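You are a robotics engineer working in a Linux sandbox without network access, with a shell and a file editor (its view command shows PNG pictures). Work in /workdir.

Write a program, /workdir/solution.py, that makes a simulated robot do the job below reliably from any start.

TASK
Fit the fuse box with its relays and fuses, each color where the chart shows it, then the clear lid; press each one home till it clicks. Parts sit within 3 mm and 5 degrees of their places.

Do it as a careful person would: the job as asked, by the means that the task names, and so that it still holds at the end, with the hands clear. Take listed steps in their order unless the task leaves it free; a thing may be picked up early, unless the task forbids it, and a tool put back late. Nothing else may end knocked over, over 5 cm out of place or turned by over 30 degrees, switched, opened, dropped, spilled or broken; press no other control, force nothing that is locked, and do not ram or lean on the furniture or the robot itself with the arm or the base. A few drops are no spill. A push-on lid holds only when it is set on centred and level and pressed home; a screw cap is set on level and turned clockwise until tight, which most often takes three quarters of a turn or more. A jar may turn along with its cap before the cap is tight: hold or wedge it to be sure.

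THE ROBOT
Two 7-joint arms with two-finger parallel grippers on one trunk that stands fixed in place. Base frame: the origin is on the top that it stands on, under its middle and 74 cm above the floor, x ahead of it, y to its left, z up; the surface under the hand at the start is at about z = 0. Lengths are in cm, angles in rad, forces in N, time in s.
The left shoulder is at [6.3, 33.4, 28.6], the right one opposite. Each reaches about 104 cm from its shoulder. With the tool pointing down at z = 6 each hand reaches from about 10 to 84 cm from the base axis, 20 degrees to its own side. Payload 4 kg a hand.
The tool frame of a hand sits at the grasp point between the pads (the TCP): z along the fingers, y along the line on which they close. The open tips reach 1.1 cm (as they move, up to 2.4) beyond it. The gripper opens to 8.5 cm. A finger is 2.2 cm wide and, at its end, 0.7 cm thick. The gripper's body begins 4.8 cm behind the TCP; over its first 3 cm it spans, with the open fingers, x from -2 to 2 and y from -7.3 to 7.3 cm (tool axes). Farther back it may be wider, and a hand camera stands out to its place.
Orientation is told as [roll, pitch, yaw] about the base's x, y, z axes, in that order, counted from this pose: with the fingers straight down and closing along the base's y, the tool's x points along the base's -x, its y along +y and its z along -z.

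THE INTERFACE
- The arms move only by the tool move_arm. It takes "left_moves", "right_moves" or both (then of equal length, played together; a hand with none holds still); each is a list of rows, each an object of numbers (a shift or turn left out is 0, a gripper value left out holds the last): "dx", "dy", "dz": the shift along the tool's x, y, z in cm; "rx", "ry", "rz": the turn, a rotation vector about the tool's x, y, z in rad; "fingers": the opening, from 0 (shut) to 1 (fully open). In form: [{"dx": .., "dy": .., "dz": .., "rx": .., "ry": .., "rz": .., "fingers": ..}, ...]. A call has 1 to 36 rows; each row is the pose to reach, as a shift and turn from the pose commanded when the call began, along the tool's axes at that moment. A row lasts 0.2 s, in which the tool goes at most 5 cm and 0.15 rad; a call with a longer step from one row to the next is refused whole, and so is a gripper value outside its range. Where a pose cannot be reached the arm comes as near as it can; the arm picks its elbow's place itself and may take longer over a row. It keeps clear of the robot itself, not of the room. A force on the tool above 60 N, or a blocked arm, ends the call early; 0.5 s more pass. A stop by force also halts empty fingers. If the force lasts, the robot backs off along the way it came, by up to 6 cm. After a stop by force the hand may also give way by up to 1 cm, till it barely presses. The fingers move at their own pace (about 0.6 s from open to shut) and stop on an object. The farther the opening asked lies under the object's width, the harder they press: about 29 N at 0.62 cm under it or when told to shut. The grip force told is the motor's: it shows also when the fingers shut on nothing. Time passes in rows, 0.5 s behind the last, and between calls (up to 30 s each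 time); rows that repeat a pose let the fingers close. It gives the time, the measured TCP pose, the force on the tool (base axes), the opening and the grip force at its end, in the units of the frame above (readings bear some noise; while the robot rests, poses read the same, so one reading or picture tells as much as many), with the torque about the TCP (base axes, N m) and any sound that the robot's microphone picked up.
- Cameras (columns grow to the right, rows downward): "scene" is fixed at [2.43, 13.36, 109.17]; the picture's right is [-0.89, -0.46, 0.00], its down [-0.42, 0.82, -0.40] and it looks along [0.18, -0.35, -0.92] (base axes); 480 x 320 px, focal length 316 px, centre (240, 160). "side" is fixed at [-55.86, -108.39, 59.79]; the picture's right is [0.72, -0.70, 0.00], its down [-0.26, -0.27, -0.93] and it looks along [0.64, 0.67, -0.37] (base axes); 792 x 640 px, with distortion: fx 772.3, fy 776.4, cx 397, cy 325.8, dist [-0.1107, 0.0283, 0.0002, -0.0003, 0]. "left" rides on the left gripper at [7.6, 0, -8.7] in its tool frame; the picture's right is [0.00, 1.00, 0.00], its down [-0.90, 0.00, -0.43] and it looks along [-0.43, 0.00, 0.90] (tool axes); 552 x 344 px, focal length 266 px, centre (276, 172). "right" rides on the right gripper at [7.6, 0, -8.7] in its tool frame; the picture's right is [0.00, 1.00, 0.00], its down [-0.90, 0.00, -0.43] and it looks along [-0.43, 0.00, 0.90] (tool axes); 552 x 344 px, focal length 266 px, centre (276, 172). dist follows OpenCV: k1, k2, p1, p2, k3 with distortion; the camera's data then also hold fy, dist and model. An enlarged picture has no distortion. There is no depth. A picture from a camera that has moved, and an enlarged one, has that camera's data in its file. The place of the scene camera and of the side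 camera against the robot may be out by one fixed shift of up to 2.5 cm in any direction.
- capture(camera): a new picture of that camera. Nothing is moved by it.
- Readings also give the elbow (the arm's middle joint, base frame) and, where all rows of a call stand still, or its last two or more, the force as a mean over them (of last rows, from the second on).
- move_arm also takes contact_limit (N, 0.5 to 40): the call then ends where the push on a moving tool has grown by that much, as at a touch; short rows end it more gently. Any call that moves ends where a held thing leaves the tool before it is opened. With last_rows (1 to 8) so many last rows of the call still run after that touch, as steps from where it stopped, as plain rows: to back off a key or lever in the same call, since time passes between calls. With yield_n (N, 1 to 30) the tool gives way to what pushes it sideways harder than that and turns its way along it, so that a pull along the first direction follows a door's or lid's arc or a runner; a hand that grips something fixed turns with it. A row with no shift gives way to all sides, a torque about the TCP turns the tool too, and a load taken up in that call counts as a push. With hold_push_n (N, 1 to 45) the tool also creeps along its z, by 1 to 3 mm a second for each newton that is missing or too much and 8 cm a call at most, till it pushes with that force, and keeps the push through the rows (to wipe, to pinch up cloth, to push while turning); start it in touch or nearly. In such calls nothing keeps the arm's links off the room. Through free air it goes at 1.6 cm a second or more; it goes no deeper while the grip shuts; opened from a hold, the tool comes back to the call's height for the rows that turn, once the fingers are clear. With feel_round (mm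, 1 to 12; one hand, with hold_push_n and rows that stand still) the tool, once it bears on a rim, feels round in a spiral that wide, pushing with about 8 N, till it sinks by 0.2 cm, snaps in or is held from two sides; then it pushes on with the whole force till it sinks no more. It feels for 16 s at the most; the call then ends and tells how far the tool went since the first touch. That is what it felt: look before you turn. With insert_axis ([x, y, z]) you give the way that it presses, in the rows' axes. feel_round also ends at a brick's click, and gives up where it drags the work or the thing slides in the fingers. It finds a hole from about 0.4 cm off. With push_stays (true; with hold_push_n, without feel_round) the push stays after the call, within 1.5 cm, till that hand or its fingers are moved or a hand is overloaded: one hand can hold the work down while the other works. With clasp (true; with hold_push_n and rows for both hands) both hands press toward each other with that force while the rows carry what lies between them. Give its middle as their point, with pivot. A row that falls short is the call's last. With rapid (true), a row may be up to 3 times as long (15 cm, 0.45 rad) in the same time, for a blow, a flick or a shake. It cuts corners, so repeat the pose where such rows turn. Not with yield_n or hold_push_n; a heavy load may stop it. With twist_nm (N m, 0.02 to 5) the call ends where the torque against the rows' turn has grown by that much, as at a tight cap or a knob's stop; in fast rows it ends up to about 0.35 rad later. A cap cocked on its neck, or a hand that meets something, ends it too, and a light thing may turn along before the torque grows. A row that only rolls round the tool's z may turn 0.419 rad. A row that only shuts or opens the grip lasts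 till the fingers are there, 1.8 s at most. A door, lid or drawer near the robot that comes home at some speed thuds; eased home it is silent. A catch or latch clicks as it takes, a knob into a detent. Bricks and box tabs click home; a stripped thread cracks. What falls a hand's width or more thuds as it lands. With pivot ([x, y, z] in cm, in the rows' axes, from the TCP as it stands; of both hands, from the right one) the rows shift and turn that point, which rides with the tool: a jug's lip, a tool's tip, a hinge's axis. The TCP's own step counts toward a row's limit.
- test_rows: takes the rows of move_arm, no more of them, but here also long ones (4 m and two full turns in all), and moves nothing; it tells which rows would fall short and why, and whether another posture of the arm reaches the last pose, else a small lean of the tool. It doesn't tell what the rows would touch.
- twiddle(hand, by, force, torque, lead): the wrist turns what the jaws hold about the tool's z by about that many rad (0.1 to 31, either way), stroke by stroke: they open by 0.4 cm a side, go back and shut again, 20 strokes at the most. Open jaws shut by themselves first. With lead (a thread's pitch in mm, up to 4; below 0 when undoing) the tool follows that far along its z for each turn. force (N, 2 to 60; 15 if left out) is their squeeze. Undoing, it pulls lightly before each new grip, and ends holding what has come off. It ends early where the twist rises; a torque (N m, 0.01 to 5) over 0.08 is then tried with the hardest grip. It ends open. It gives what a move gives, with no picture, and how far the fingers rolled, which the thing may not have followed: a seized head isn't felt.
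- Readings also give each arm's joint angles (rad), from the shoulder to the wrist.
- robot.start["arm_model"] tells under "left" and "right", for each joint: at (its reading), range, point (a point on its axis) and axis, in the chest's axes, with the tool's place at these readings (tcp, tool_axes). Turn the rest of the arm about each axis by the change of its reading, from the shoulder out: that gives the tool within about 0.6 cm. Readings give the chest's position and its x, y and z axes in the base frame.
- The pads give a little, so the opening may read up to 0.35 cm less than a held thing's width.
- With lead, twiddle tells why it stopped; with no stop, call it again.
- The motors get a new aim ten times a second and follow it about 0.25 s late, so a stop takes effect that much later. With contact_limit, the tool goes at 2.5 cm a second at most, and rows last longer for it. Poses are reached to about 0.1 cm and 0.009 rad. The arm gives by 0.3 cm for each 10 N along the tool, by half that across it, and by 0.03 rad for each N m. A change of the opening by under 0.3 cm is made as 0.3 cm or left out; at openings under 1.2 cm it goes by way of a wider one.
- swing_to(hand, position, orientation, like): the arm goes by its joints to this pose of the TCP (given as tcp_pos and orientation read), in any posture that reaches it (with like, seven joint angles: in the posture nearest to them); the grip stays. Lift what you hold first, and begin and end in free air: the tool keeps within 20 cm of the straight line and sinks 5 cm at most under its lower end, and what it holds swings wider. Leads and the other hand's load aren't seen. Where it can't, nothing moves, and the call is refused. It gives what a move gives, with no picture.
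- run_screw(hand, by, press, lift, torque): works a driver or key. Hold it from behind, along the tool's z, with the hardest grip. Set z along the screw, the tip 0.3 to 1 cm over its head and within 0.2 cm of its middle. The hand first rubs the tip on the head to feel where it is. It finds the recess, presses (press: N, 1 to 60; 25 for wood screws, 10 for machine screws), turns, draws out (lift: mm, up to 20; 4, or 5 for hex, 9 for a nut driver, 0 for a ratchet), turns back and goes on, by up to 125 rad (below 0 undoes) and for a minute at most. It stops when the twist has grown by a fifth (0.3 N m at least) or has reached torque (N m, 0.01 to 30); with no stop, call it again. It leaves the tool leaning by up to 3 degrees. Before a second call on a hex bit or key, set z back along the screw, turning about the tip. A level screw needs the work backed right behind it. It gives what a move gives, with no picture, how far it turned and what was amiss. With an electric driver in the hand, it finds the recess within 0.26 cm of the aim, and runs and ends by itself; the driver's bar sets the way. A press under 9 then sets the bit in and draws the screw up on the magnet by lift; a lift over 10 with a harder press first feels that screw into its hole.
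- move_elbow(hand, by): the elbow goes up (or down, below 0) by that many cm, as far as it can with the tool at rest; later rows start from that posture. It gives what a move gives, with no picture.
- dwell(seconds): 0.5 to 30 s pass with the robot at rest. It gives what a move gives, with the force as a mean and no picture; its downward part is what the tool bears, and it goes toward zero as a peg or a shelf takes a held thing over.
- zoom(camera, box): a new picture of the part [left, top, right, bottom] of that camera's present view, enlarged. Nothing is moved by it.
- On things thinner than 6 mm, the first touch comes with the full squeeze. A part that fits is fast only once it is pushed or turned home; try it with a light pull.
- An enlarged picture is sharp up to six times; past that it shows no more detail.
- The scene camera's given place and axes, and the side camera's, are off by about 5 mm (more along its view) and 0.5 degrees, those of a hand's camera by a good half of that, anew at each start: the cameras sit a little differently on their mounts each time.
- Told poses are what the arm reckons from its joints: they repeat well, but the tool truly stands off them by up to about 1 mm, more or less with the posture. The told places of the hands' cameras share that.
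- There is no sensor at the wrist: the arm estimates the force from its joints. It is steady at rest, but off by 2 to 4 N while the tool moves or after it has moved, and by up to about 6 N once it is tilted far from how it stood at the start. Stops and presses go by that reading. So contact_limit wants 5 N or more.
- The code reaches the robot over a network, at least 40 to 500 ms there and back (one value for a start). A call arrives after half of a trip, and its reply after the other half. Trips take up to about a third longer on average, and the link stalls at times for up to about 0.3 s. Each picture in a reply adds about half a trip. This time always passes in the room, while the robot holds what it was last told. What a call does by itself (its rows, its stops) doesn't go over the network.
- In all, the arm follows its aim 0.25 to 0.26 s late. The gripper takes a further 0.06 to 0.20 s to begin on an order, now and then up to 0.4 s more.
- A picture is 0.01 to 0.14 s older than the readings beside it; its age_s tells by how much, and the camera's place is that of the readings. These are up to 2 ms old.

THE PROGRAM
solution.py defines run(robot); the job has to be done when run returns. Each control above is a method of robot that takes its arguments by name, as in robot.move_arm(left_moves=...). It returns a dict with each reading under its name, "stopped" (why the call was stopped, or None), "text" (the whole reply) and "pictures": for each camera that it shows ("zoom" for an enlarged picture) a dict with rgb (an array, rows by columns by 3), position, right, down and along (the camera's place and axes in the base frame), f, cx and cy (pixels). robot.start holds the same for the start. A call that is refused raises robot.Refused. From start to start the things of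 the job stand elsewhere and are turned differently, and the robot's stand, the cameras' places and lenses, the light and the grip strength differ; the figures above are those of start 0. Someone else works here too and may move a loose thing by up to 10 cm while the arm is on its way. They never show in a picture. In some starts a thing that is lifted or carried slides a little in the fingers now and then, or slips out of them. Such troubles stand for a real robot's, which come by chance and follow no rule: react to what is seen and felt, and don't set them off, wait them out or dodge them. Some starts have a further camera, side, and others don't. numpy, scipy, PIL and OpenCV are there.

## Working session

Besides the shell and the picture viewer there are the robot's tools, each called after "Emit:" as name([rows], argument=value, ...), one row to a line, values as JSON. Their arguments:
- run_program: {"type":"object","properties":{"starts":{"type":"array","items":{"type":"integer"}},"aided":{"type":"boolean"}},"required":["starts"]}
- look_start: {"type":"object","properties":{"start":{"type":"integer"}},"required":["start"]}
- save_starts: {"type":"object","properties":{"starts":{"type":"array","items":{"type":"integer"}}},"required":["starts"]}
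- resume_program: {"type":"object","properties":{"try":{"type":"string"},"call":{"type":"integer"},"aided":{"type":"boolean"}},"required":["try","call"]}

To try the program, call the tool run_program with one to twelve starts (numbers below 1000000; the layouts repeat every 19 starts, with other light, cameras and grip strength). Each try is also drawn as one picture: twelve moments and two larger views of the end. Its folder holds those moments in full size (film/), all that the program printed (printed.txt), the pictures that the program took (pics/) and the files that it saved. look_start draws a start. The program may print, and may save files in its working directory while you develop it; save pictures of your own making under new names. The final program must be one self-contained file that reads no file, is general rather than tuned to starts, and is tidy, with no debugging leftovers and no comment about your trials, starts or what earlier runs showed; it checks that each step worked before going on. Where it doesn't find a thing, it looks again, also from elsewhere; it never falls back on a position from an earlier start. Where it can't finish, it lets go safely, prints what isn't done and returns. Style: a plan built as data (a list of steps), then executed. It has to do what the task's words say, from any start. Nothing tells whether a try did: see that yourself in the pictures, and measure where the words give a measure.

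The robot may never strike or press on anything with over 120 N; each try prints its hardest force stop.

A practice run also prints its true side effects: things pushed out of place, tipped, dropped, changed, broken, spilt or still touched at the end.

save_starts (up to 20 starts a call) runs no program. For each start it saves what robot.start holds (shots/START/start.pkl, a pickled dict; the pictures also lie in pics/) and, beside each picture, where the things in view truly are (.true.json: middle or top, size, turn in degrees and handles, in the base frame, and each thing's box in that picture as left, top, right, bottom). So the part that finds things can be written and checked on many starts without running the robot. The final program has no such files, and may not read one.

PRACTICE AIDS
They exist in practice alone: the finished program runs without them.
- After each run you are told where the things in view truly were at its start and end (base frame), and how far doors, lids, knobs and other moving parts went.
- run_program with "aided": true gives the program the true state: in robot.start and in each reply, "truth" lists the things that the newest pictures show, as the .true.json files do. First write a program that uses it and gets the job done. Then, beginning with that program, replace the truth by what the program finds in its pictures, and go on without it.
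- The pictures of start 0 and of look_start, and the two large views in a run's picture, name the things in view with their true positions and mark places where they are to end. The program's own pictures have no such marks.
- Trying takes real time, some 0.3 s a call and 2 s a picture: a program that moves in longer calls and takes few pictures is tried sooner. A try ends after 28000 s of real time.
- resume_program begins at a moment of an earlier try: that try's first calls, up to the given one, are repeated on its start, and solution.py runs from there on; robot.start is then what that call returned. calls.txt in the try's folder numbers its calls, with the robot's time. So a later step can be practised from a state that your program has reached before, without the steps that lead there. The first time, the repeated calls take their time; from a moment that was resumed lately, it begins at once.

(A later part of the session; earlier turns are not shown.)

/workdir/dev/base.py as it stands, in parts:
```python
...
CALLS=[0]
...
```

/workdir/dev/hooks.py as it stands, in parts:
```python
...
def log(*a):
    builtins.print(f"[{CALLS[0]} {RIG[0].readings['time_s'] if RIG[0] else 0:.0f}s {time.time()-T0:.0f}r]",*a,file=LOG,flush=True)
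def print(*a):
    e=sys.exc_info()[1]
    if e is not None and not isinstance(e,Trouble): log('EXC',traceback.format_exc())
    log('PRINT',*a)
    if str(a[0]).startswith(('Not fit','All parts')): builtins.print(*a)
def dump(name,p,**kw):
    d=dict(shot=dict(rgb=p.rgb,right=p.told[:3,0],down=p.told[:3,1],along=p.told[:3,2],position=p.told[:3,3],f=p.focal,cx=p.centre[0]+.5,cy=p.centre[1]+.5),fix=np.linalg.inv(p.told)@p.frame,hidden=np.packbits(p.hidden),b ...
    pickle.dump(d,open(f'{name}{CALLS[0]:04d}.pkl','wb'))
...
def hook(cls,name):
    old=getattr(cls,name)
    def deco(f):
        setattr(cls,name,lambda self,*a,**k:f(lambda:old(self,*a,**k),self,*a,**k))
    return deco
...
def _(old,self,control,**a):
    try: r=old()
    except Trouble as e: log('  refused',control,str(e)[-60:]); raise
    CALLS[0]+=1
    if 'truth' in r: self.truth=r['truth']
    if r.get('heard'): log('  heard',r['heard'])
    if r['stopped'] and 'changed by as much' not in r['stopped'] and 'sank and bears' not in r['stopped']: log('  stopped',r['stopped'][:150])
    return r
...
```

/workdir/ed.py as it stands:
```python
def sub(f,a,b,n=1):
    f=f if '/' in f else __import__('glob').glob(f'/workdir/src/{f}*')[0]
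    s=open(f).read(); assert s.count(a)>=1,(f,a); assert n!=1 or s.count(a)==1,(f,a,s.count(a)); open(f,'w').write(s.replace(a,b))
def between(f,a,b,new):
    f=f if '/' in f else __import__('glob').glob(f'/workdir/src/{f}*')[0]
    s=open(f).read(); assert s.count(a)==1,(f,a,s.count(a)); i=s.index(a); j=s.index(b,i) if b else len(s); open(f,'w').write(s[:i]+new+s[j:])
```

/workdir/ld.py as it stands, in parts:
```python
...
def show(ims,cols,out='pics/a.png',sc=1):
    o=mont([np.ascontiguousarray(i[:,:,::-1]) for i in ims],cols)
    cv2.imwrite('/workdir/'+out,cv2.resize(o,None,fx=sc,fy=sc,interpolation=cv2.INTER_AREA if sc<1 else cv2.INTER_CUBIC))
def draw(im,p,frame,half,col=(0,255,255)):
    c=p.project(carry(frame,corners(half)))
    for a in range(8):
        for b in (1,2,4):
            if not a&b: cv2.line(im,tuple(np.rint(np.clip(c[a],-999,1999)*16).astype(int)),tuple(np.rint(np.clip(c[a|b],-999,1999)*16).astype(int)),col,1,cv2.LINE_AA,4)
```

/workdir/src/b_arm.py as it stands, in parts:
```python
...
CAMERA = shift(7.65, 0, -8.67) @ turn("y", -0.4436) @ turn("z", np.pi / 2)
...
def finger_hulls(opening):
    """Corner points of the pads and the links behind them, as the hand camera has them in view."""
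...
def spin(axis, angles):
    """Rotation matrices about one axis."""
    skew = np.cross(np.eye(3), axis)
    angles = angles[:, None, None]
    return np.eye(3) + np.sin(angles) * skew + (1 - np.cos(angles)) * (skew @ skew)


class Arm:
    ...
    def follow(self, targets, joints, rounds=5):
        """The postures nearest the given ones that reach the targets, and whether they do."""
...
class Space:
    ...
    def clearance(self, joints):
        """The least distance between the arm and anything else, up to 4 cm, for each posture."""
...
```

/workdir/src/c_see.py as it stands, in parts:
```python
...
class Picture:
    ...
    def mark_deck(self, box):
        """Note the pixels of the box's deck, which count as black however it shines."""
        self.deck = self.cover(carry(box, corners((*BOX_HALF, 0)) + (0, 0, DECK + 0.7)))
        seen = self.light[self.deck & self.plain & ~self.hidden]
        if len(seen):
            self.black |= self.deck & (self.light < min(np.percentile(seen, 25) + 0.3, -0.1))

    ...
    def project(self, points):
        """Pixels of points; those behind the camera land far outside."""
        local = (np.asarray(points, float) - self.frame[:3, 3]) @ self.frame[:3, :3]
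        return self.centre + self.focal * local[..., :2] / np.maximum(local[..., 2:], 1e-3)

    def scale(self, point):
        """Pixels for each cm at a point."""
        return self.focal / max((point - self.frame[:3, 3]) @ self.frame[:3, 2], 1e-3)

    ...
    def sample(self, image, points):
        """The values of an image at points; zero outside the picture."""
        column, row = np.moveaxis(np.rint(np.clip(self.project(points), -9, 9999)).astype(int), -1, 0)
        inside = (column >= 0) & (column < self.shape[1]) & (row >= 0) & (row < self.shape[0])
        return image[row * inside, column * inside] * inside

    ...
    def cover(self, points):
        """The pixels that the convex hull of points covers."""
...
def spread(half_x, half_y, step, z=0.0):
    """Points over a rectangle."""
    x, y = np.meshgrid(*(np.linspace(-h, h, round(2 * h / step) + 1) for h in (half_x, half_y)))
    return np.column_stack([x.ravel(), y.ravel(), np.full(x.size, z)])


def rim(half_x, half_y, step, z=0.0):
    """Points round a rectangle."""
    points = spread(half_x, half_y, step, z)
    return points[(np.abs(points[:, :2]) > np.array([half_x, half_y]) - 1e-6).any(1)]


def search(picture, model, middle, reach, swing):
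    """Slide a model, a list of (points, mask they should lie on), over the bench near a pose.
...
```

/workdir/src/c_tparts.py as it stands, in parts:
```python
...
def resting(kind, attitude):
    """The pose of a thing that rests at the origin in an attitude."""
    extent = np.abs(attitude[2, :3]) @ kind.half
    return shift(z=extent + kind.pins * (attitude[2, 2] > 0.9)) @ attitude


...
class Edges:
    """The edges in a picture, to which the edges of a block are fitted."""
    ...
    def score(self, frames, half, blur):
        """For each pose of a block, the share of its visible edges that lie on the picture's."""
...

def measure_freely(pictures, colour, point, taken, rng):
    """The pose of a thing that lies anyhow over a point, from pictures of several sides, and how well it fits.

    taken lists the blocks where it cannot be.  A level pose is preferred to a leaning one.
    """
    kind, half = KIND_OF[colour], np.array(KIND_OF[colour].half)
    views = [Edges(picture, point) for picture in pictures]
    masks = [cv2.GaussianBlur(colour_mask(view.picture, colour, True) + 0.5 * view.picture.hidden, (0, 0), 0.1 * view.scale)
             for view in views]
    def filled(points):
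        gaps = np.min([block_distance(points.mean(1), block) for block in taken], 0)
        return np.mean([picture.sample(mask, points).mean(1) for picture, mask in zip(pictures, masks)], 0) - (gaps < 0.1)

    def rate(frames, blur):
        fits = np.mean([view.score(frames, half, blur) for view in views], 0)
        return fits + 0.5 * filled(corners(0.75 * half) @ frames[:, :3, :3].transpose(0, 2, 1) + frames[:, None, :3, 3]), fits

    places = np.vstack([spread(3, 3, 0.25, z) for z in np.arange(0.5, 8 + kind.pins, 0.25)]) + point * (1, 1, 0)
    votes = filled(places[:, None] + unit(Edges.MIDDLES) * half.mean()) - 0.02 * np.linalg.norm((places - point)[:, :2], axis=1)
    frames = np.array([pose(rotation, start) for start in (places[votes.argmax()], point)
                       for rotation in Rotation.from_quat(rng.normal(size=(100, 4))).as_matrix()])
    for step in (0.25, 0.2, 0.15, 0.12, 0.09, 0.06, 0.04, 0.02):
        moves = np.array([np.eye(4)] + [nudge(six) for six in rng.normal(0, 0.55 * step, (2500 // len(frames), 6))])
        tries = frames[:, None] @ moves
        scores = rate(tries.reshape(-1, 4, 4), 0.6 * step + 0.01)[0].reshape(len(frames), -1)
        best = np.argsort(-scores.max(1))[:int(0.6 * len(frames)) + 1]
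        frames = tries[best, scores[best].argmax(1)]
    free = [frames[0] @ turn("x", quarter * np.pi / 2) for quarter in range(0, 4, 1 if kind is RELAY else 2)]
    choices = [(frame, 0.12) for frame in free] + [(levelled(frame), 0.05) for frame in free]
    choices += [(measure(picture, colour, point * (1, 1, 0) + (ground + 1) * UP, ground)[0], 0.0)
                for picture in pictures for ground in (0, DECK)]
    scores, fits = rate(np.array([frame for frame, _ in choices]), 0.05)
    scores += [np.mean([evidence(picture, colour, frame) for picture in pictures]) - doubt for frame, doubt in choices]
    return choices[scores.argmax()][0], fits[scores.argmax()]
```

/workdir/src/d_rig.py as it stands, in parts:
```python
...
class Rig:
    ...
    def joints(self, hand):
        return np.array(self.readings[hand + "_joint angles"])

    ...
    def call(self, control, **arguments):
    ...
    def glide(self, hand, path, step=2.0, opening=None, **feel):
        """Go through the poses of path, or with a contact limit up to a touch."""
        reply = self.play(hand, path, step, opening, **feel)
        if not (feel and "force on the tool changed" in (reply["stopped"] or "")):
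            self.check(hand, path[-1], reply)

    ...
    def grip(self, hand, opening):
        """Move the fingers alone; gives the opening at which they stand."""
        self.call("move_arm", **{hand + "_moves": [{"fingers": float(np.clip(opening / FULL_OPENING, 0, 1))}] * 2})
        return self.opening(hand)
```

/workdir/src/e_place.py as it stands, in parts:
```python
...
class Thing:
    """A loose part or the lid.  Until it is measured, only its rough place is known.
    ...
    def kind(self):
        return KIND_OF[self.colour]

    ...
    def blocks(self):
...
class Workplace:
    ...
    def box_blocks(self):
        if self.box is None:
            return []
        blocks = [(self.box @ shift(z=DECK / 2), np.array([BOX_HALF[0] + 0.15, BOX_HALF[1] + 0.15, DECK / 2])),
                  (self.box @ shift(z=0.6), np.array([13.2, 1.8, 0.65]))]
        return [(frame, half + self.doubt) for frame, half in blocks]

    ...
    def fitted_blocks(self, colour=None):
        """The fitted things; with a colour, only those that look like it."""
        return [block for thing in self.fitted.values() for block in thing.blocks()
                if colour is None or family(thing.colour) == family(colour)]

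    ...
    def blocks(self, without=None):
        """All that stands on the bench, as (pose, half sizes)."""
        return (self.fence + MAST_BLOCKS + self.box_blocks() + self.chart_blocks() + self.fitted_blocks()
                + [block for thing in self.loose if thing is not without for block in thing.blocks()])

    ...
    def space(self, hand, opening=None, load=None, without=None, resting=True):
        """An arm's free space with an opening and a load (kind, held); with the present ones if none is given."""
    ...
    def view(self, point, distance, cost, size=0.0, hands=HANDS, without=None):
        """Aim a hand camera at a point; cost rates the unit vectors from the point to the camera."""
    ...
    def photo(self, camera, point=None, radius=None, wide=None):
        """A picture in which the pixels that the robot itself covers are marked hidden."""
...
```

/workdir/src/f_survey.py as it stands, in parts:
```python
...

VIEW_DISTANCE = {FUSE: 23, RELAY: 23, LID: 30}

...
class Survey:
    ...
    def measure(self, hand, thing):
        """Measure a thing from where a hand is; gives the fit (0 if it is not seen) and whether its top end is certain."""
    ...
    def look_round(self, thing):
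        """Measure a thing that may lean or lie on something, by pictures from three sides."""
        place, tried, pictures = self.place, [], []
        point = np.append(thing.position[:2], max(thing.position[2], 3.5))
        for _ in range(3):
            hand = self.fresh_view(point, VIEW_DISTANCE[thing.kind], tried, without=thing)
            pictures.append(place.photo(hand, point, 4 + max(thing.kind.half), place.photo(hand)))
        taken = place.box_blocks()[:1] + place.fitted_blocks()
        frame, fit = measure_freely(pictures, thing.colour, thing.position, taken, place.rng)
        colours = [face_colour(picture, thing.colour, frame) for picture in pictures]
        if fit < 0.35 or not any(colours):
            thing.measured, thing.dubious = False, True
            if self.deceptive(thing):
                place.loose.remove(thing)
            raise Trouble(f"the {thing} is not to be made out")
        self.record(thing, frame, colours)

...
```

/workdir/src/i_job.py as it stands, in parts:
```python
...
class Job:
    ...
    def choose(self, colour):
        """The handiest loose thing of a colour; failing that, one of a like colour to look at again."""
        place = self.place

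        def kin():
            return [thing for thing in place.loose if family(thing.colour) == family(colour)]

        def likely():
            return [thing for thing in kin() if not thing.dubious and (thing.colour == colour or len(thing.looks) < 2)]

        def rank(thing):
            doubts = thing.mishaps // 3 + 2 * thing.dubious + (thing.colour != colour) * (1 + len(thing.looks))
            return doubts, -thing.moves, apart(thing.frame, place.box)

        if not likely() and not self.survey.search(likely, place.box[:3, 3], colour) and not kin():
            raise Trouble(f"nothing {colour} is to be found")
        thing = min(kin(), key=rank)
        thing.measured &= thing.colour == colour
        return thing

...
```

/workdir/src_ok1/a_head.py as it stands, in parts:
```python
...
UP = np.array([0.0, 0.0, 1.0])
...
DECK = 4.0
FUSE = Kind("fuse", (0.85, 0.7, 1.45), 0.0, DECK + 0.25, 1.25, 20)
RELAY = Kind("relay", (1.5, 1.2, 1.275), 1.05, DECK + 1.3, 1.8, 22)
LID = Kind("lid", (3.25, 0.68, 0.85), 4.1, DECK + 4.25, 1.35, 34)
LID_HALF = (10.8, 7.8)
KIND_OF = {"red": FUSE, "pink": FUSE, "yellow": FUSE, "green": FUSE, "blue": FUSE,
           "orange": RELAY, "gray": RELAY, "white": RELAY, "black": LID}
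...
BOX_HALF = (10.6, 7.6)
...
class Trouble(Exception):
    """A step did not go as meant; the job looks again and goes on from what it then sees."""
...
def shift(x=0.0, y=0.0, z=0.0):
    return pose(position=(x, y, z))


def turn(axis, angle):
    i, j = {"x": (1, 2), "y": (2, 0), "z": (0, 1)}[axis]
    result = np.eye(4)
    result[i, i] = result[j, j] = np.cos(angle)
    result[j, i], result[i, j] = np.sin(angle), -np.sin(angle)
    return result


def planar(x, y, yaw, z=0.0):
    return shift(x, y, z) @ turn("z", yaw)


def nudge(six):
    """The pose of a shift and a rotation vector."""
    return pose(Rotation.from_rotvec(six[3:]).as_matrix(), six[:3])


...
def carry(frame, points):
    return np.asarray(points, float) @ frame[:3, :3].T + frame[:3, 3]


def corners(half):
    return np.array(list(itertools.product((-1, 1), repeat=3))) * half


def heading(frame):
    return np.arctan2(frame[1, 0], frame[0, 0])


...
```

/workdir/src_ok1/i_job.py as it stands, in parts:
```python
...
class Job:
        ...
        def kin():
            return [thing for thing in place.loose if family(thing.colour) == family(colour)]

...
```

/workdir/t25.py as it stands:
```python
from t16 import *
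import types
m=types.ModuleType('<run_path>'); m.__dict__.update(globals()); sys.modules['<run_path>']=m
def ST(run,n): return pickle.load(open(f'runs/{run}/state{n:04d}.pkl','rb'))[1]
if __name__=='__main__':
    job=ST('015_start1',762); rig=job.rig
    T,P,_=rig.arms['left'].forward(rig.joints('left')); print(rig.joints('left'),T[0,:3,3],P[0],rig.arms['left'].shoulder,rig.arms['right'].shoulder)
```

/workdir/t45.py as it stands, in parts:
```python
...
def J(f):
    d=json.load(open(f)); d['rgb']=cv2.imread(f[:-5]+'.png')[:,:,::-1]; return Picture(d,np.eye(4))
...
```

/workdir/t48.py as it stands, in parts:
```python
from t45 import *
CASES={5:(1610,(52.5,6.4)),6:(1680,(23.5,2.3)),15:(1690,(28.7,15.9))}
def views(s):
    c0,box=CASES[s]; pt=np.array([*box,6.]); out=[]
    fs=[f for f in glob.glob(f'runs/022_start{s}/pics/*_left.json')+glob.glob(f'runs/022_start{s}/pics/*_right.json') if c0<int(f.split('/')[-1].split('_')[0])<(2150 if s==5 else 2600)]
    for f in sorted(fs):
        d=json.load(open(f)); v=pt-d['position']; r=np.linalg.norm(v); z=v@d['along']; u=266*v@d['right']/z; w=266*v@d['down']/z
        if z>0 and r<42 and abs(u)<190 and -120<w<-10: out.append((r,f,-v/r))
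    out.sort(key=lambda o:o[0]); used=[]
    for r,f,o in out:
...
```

View /workdir/pics/a.png

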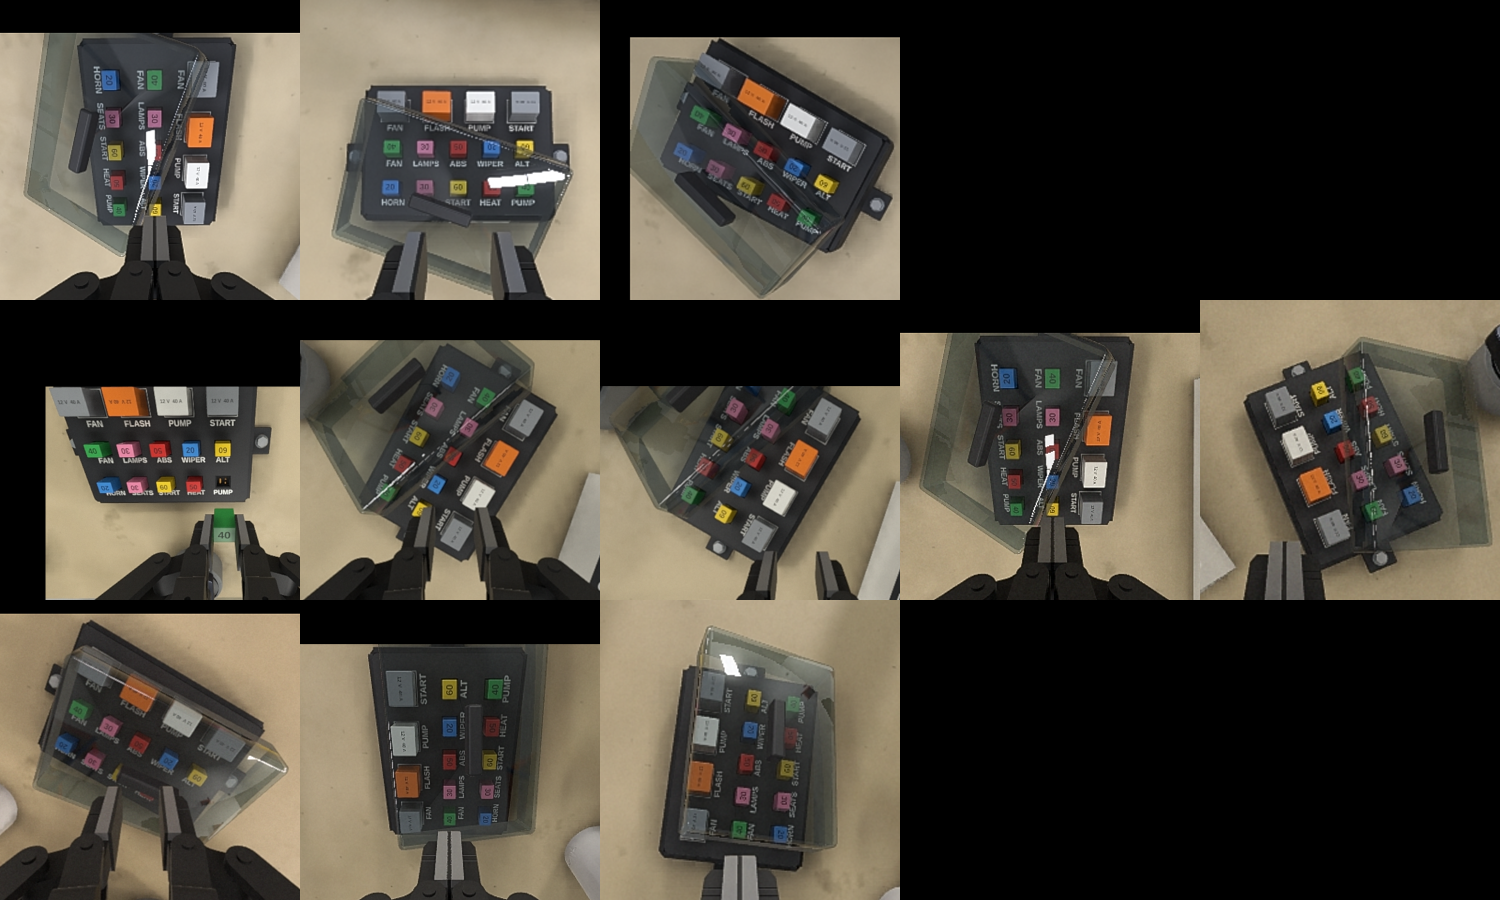

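```bash
cd /workdir; python3 - <<'P'
from ed import *
sub('c_t','''    for step in (0.25, 0.2, 0.15, 0.12, 0.09, 0.06, 0.04, 0.02):
        moves = np.array([np.eye(4)] + [nudge(six) for six in rng.normal(0, 0.55 * step, (2500 // len(frames), 6))])
        tries = frames[:, None] @ moves
        scores = rate(tries.reshape(-1, 4, 4), 0.6 * step + 0.01)[0].reshape(len(frames), -1)
        best = np.argsort(-scores.max(1))[:int(0.6 * len(frames)) + 1]
        frames = tries[best, scores[best].argmax(1)]
    free = [frames[0] @ turn("x", quarter * np.pi / 2) for quarter in range(0, 4, 1 if kind is RELAY else 2)]
''','''    found = anneal(frames, lambda *args: rate(*args)[0], (0.25, 0.2, 0.15, 0.12, 0.09, 0.06, 0.04, 0.02), 1, rng)
    free = [found @ turn("x", quarter * np.pi / 2) for quarter in range(0, 4, 1 if kind is RELAY else 2)]
''')
sub('c_t','''def measure_freely(''','''def anneal(frames, rate, steps, size, rng):
    """The pose of a thing of some size that rates best, found from many by ever smaller random steps."""
    for step in steps:
        sixes = rng.normal(0, 0.55 * step, (2500 // len(frames), 6)) / np.repeat((1, size), 3)
        tries = frames[:, None] @ np.array([np.eye(4), *map(nudge, sixes)])
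        scores = rate(tries.reshape(-1, 4, 4), 0.6 * step + 0.01).reshape(len(frames), -1)
        best = np.argsort(-scores.max(1))[:int(0.6 * len(frames)) + 1]
        frames = tries[best, scores[best].argmax(1)]
    return frames[0]


def carry_each(frames, points):
    return points @ frames[:, :3, :3].transpose(0, 2, 1) + frames[:, None, :3, 3]


def measure_freely(''')
sub('c_t','filled(corners(0.75 * half) @ frames[:, :3, :3].transpose(0, 2, 1) + frames[:, None, :3, 3])','filled(carry_each(frames, corners(0.75 * half)))')
open('/workdir/src/c_tparts.py','a').write('''

def measure_lid(pictures, point, box, rng):
    """The pose of a lid that has fallen near a point and may lean on the box, and how well its handle fits."""
    views = [Edges(picture, point) for picture in pictures]
    darks = [np.where(picture.hidden, 0.5, picture.black & (picture.vivid < 0.3)) for picture in pictures]
    tray, tray_half = shift(z=-LID.half[2] - LID.pins / 2), np.array([*LID_HALF, LID.pins / 2])
    bar = np.vstack([spread(3, 0.45, 0.75, z) for z in (-0.6, 0.6)])

    def rate(frames, blur):
        return np.mean([view.score(frames, LID.half, min(blur, 0.2)) + view.score(frames @ tray, tray_half, blur)
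                        + view.picture.sample(dark, carry_each(frames, bar)).mean(1) for view, dark in zip(views, darks)], 0)

    count = 30000
    frames = np.tile(np.eye(4), (count, 1, 1))
    frames[:, :3, :3] = (Rotation.from_rotvec(rng.normal(0, 0.25, (count, 3)) * rng.random((count, 1)) ** 0.3 * (1, 1, 0)).as_matrix()
                         @ spin(UP, rng.uniform(0, np.pi, count)))
    frames[:, :2, 3] = point[:2] + rng.normal(0, 4.5, (count, 2))
    feet = carry_each(np.linalg.inv(box) @ frames @ tray, rim(*LID_HALF, 2.6, -LID.pins / 2))
    over_deck = (np.abs(feet[..., :2]) < np.add(BOX_HALF, 0.5)).all(2)
    frames[:, 2, 3] = (over_deck * rng.uniform(DECK - 0.7, DECK + 2.6, (count, 1)) - feet[..., 2]).max(1)
    scores = np.concatenate([rate(some, 0.5) for some in np.split(frames, 10)])
    frame = anneal(frames[np.argsort(-scores)[:300]], rate, (0.8, 0.7, 0.6, 0.5, 0.4, 0.3, 0.2, 0.15, 0.1, 0.06, 0.04), 9, rng)
    return frame, np.mean([view.score(frame[None], LID.half, 0.05)[0] for view in views])
''')
P
cat > t49.py <<'P'
from t48 import *
TR={5:([-1.4,-6.2,6.0],25),6:([-2.0,-5.7,6.0],25),15:([2.6,-1.7,6.5],16)}
DROP={5:(53.6,7.3),6:(20.7,5),15:(28.3,16.4)}
ims=[]
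for s in CASES:
    V=[v for v in views(s) if '692_right' not in v[1]]; V=V[-3:]
    job=pickle.load(open(sorted(glob.glob(f'runs/022_start{s}/state*'))[-1],'rb'))[1]; box=job.place.box
    pics=[]
    for r,f,o in V:
        p=J(f); hand=f.split('_')[-1][:-5]; p.frame=p.told@job.rig.fix[hand]
        tool=p.told@np.linalg.inv(CAMERA)
        for op in (0,2.6):
            for pts in finger_hulls(op): p.hidden|=p.cover(carry(tool,pts))
        p.mark_deck(box); pics.append(p)
    for seed in range(4):
        t=time.time(); fr,fit=measure_lid(pics,np.array([*DROP[s],8]),box,np.random.default_rng(seed))
        print(s,round(fit,2),carry(np.linalg.inv(box)@fr,(0,0,-2.05)).round(1),round(np.degrees(np.arccos(fr[2,2]))),TR[s],round(time.time()-t,1))
    pt=np.array([*CASES[s][1],6.])
    for p in pics:
        im=p.rgb.copy()
        for b in Thing('black',fr,True).blocks(): draw(im,p,*b,(0,255,0))
        u=p.project(pt).astype(int); k=int(18*p.scale(pt))
        ims.append(cv2.resize(np.pad(im,((k,k),(k,k),(0,0)))[u[1]:u[1]+2*k,u[0]:u[0]+2*k],(400,400),interpolation=cv2.INTER_CUBIC))
show(ims,3,sc=.9)
P
python3 t49.py
```

```text
5 0.78 [-1.3 -6.1  5.8] 25 ([-1.4, -6.2, 6.0], 25) 3.8
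5 0.78 [-1.3 -6.1  5.8] 25 ([-1.4, -6.2, 6.0], 25) 3.3
5 0.78 [-1.3 -6.1  5.8] 25 ([-1.4, -6.2, 6.0], 25) 3.5
5 0.77 [-1.3 -6.1  5.8] 24 ([-1.4, -6.2, 6.0], 25) 5.6
6 0.5 [-1.6 -6.3  4.2] 22 ([-2.0, -5.7, 6.0], 25) 4.6
6 0.56 [-1.7 -6.6  4.1] 14 ([-2.0, -5.7, 6.0], 25) 5.0
6 0.55 [-1.8 -6.5  4.3] 14 ([-2.0, -5.7, 6.0], 25) 4.9
6 0.5 [-1.6 -6.3  4.2] 22 ([-2.0, -5.7, 6.0], 25) 4.3
15 0.59 [ 2.7 -1.7  6. ] 15 ([2.6, -1.7, 6.5], 16) 3.3
15 0.6 [ 2.6 -1.7  6.1] 17 ([2.6, -1.7, 6.5], 16) 3.2
15 0.6 [ 2.6 -1.7  6.1] 17 ([2.6, -1.7, 6.5], 16) 2.9
15 0.6 [ 2.6 -1.7  6.1] 17 ([2.6, -1.7, 6.5], 16) 2.7
```

View /workdir/pics/a.png

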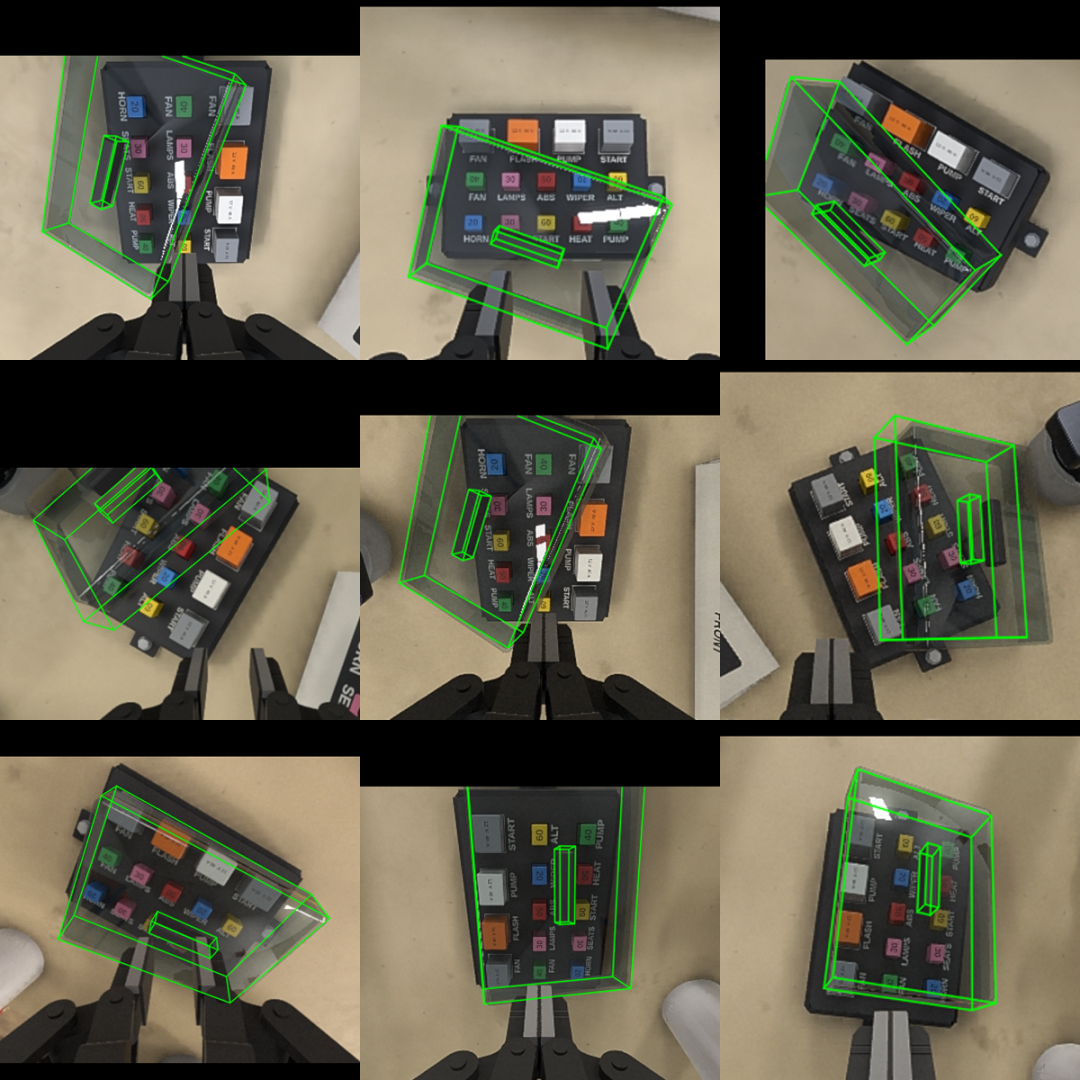

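```bash
cd /workdir; python3 - <<'P'
from ed import *
between('c_t','def measure_lid(',None,'''def measure_lid(pictures, point, box, rng):
    """The pose of a lid that lies near a point and may lean on the box, and how well it fits."""
    views = [Edges(picture, point) for picture in pictures]
    darks = [np.where(picture.hidden, 0.5, picture.black & (picture.vivid < 0.3)) for picture in pictures]
    tray, tray_half = shift(z=-LID.half[2] - LID.pins / 2), np.array([*LID_HALF, LID.pins / 2])
    bar = np.vstack([spread(3, 0.45, 0.75, z) for z in (-0.6, 0.6)])

    def rate(frames, blur):
        return np.mean([view.score(frames, LID.half, min(blur, 0.2)) + view.score(frames @ tray, tray_half, blur)
                        + view.picture.sample(dark, carry_each(frames, bar)).mean(1) - 1
                        for view, dark in zip(views, darks)], 0) / 2

    count = 30000
    leans = Rotation.from_rotvec(rng.normal(0, 0.25, (count, 3)) * rng.random((count, 1)) ** 0.3 * (1, 1, 0))
    frames = np.tile(np.eye(4), (count, 1, 1))
    frames[:, :3, :3] = leans.as_matrix() @ spin(UP, rng.uniform(0, np.pi, count))
    frames[:, :2, 3] = point[:2] + rng.normal(0, 4.5, (count, 2))
    feet = carry_each(np.linalg.inv(box) @ frames @ tray, rim(*LID_HALF, 2.6, -LID.pins / 2))
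    over_deck = (np.abs(feet[..., :2]) < np.add(BOX_HALF, 0.5)).all(2)
    frames[:, 2, 3] = (over_deck * (DECK + rng.uniform(-0.7, 2.6, (count, 1))) - feet[..., 2]).max(1)
    scores = np.concatenate([rate(some, 0.5) for some in np.split(frames, 10)])
    frame = anneal(frames[np.argsort(-scores)[:300]], rate, np.geomspace(0.9, 0.05, 12), 9, rng)
    return frame, rate(frame[None], 0.06)[0]
''')
sub('f_','''            pictures.append(place.photo(hand, point, 4 + max(thing.kind.half), place.photo(hand)))
        taken = place.box_blocks()[:1] + place.fitted_blocks()
        frame, fit = measure_freely(pictures, thing.colour, thing.position, taken, place.rng)
''','''            pictures.append(place.photo(hand, point, 17 if thing.kind is LID else 5.5, place.photo(hand)))
        if thing.kind is LID:
            frame, fit = measure_lid(pictures, thing.position, place.box, place.rng)
        else:
            taken = place.box_blocks()[:1] + place.fitted_blocks()
            frame, fit = measure_freely(pictures, thing.colour, thing.position, taken, place.rng)
''')
sub('c_t','np.arange(0.5, 8 + kind.pins, 0.25)','np.arange(0.5, 9, 0.25)')
sub('i_','''        if not likely() and not self.survey.search(likely, place.box[:3, 3], colour) and not kin():
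            raise Trouble(f"nothing {colour} is to be found")
''','''        if not likely() and not self.survey.search(likely, place.box[:3, 3], colour):
            if KIND_OF[colour] is LID:  # its handle does not stand out against the box
                place.loose.append(Thing(colour, place.box @ shift(z=LID.seat), sought=True))
            if not kin():
                raise Trouble(f"nothing {colour} is to be found")
''')
sub('f_','VIEW_DISTANCE = {FUSE: 23, RELAY: 23, LID: 30}','VIEW_DISTANCE = {FUSE: 23, RELAY: 23, LID: 32}')
P
python3 t49.py; python3 - <<'P'
import os; os.chdir('/workdir')
from t25 import *
from collections import defaultdict
G=defaultdict(list)
for f in sorted(glob.glob('runs/022_start[56]/free*.pkl')+glob.glob('runs/022_start15/free*.pkl')): G[f[:f.rindex("_")]].append(f)
ims=[]
for k,fs in G.items():
    P=[PK(f) for f in fs]; d=P[0][1]; pics=[p for p,_ in P]
    if d['colour']!='black': continue
    for p in pics: p.mark_deck(d['box'])
    fr,fit=measure_lid(pics,d['point'],d['box'],np.random.default_rng(0)); print(k,d['point'],fr[:3,3],round(fit,2),round(np.degrees(np.arccos(fr[2,2]))))
    im=pics[0].rgb.copy()
    for b in Thing('black',fr,True).blocks(): draw(im,pics[0],*b,(0,255,0))
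    ims.append(im)
show(ims[:12],4,sc=.65)
P
```

```text
5 0.76 [-1.4 -6.1  5.6] 25 ([-1.4, -6.2, 6.0], 25) 5.4
5 0.77 [-1.3 -6.1  5.8] 25 ([-1.4, -6.2, 6.0], 25) 3.8
5 0.77 [-1.3 -6.1  5.8] 25 ([-1.4, -6.2, 6.0], 25) 3.2
5 0.76 [-1.3 -6.1  5.7] 24 ([-1.4, -6.2, 6.0], 25) 3.1
6 0.47 [-1.6 -6.3  4.3] 22 ([-2.0, -5.7, 6.0], 25) 3.5
6 0.4 [-2.7 -6.6  4.1] 9 ([-2.0, -5.7, 6.0], 25) 3.9
6 0.32 [0.1 7.4 5.9] 3 ([-2.0, -5.7, 6.0], 25) 3.8
6 0.47 [-1.6 -6.3  4.3] 22 ([-2.0, -5.7, 6.0], 25) 4.7
15 0.6 [ 2.5 -1.7  6.3] 16 ([2.6, -1.7, 6.5], 16) 5.4
15 0.63 [ 2.6 -1.7  6.1] 17 ([2.6, -1.7, 6.5], 16) 5.0
15 0.63 [ 2.6 -1.7  6.2] 17 ([2.6, -1.7, 6.5], 16) 3.9
15 0.62 [ 2.6 -1.7  6.2] 17 ([2.6, -1.7, 6.5], 16) 3.0
runs/022_start15/free1637 [39.216 58.036  4.95 ] [39.247 58.185  4.771] 0.53 1
runs/022_start5/free1566 [76.279  2.059  4.95 ] [76.32   2.027  4.821] 0.54 0
runs/022_start5/free1667 [-3.921 44.258  5.5  ] [-1.439 48.459  5.057] -0.2 9
runs/022_start5/free1735 [-5.465 43.753  5.5  ] [-2.032 47.362  3.318] -0.06 6
runs/022_start5/free1751 [-7.126 44.59   0.65 ] [-3.676 47.171  3.072] -0.09 1
runs/022_start5/free1819 [-5.211 43.835  5.5  ] [-3.642 45.865  4.051] -0.19 4
runs/022_start5/free1889 [-5.408 43.848  5.5  ] [-4.81  50.46   7.619] -0.2 18
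runs/022_start5/free1901 [-4.132 42.215  0.891] [-3.009 44.758  2.676] -0.11 1
runs/022_start5/free1970 [-5.298 43.728  5.5  ] [-3.953 51.372  8.85 ] -0.21 25
runs/022_start5/free2039 [-5.25  43.785  5.5  ] [-1.924 51.718  4.928] -0.2 1
runs/022_start5/free2107 [-5.314 43.806  5.5  ] [-4.647 48.469  5.16 ] -0.21 9
runs/022_start5/free2175 [-5.317 43.788  5.5  ] [-7.322 44.152 10.63 ] -0.21 20
runs/022_start6/free1637 [42.842 33.594  4.95 ] [42.882 33.521  4.776] 0.55 0
runs/022_start6/free2424 [14.412  4.89   5.5  ] [15.65   5.365  7.327] 0.31 21
runs/022_start6/free2527 [14.412  4.89   5.5  ] [15.619  5.039  7.387] 0.3 20
runs/022_start6/free2543 [14.865  5.422  4.95 ] [15.549  5.086  7.401] 0.3 22
runs/022_start6/free2646 [16.595  4.722  8.95 ] [15.578  5.08   7.278] 0.42 21
```

View /workdir/pics/a.png

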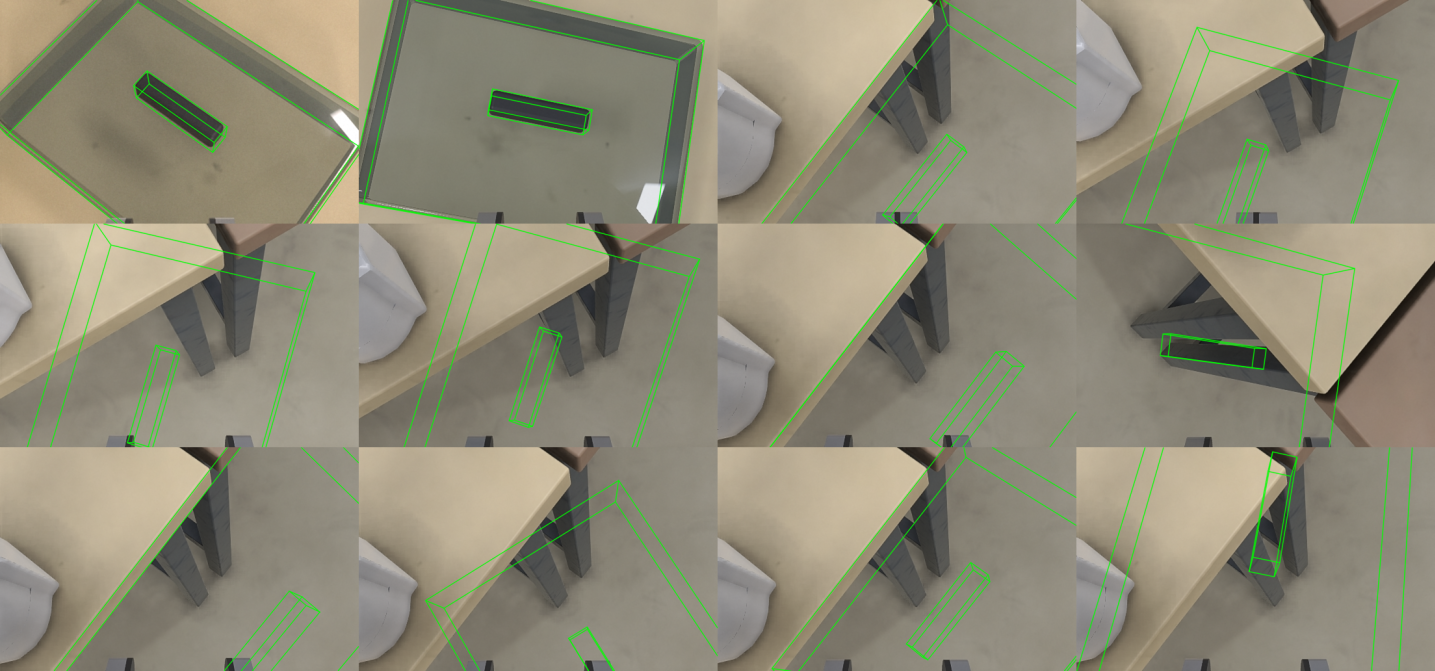

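```bash
cd /workdir; python3 - <<'P'
from t25 import *
res=0
for k in ('runs/022_start15/free1637','runs/022_start5/free1566','runs/022_start6/free1637'):
    P=[PK(f) for f in sorted(glob.glob(k+'_*'))]; d=P[0][1]
    t=[t for t in d['truth'] if 'lid' in t['name']][0]
    for p,_ in P:
        p.mark_deck(d['box']); fr,fit,_=measure(p,'black',d['point'],0); e=Edges(p,fr[:3,3])
        best=max((e.score((fr@shift(z=-4.95+(top+bot)/2))[None],np.array([hx,hy,(top-bot)/2]),.04)[0],hx,hy,top,bot) for hx in np.arange(10.3,11.1,.1) for hy in np.arange(7.3,8.1,.1) for top in np.arange(3.7,4.4,.1) for bot in (0,.3,.6))
        hb=max((e.score((fr@shift(z=(top+bot)/2))[None],np.array([hx,hy,(top-bot)/2]),.03)[0],hx,hy,top,bot) for hx in np.arange(3.0,3.5,.05) for hy in np.arange(.55,.8,.05) for top in np.arange(.6,1.1,.1) for bot in np.arange(-1.1,-.6,.1))
        print(k[9:],round(fit,2),fr[:3,3]-t['centre'],np.round(best,2),np.round(hb,2))
P
```

```text
start15/free1637 0.46 [-0.006 -0.074  2.05 ] [ 0.44 10.3   7.7   4.3   0.  ] [ 0.64  3.15  0.6   1.1  -0.6 ]
start15/free1637 0.77 [ 0.162 -0.081  2.05 ] [ 0.39 10.6   7.5   3.7   0.6 ] [ 0.8   3.05  0.7   0.7  -0.6 ]
start15/free1637 0.64 [ 0.171 -0.145  2.05 ] [ 0.35 10.7   7.8   3.9   0.  ] [ 0.75  3.05  0.7   0.6  -0.6 ]
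start5/free1566 0.52 [-0.032 -0.196  2.05 ] [ 0.4 10.6  7.8  4.2  0.6] [ 0.79  3.05  0.65  0.9  -0.6 ]
start5/free1566 0.57 [ 0.037 -0.271  2.05 ] [ 0.36 10.7   7.4   4.    0.6 ] [ 0.67  3.25  0.7   0.7  -0.6 ]
start5/free1566 0.52 [0.016 0.046 2.05 ] [ 0.28 10.3   7.8   3.8   0.6 ] [ 0.75  3.25  0.65  0.7  -0.9 ]
start6/free1637 0.57 [-0.023 -0.042  2.05 ] [ 0.49 10.4   7.6   4.2   0.6 ] [ 0.88  3.1   0.65  0.6  -0.9 ]
start6/free1637 0.59 [ 0.012 -0.106  2.05 ] [ 0.32 10.7   7.8   3.9   0.6 ] [ 0.75  3.05  0.7   0.6  -0.6 ]
start6/free1637 0.63 [-0.208  0.117  2.05 ] [ 0.41 10.7   7.4   4.    0.3 ] [ 0.76  3.3   0.7   0.8  -0.6 ]
```

```bash
cd /workdir; python3 - <<'P'
from ed import *
sub('c_t','''    return frame, rate(frame[None], 0.06)[0]
''','''    fit, on_bench = rate(frame[None], 0.06)[0], resting(LID, np.eye(4))
    if frame[2, 3] < on_bench[2, 3] + 0.2:
        return planar(*frame[:2, 3], heading(frame)) @ on_bench, fit
    return frame @ shift(z=0.2), fit
''')
P
python3 t49.py | head -12 | sed -n '1p;9p'
cat > dev/r6.py <<'E'
LEFT=[3]; DR=[None]
@hook(Worker,'set_in')
def _(old,self,socket,goal):
    place,rig=self.place,self.rig; hand,thing,grasp,_=place.load
    if DR[0] is None: DR[0]=np.random.default_rng(int(abs(place.box[0,3])*1e5))
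    rng=DR[0]
    if socket.kind is not LID or not LEFT[0]: return old()
    LEFT[0]-=1; T=rig.tool(hand); amp=(.1,12,4)[LEFT[0]]
    for _ in range(30):
        t=shift(*rng.uniform(-amp,amp,2),-rng.choice([0,3,6]))@T@turn('z',rng.uniform(-1,1)*amp*.05)
        j,ok=rig.arms[hand].follow(t,rig.joints(hand))
        if ok[0] and place.space(hand).clearance(j)[0]>.1: break
    else: return old()
    rig.glide(hand,[t]); rig.grip(hand,grasp.width+1); rig.call('dwell',seconds=.6); rig.glide(hand,[T]); rig.grip(hand,0); place.photo(hand); place.photo('scene')
    c=[x for x in getattr(rig,'truth',[]) if 'lid' in x['name']]
    log('DROP',thing,t[:3,3],'->',[(carry(np.linalg.inv(place.box),x['centre']).round(1).tolist(),x['tilt']) for x in c])
    raise Trouble('forced drop')
E
cat >> dev/hooks.py <<'E'
_lid=measure_lid
def measure_lid(ps,point,box,rng):
    r=_lid(ps,point,box,rng)
    log(f'  LID fit={r[1]:.2f}',r[0][:3,3],r[0][2,:3],carry(r[0],(0,0,-2.05)),[(t['centre'],t['tilt']) for t in getattr(RIG[0],'truth',[]) if 'lid' in t['name']])
    for i,p in enumerate(ps): dump(f'lid{CALLS[0]:04d}_{i}',p,point=point,box=box)
    return r
E
python3 - <<'P'
from ed import *
sub('/workdir/dev/hooks.py','''    CALLS[0]+=1
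''','''    CALLS[0]+=1
    if time.time()-T0>5400: log('TIMEOUT'); raise SystemError('dev timeout')
''')
P
./mk dev/hooks.py dev/r6.py
```

```text
5 0.76 [-1.4 -6.2  5.8] 25 ([-1.4, -6.2, 6.0], 25) 4.1
15 0.6 [ 2.6 -1.7  6.5] 16 ([2.6, -1.7, 6.5], 16) 4.3
```

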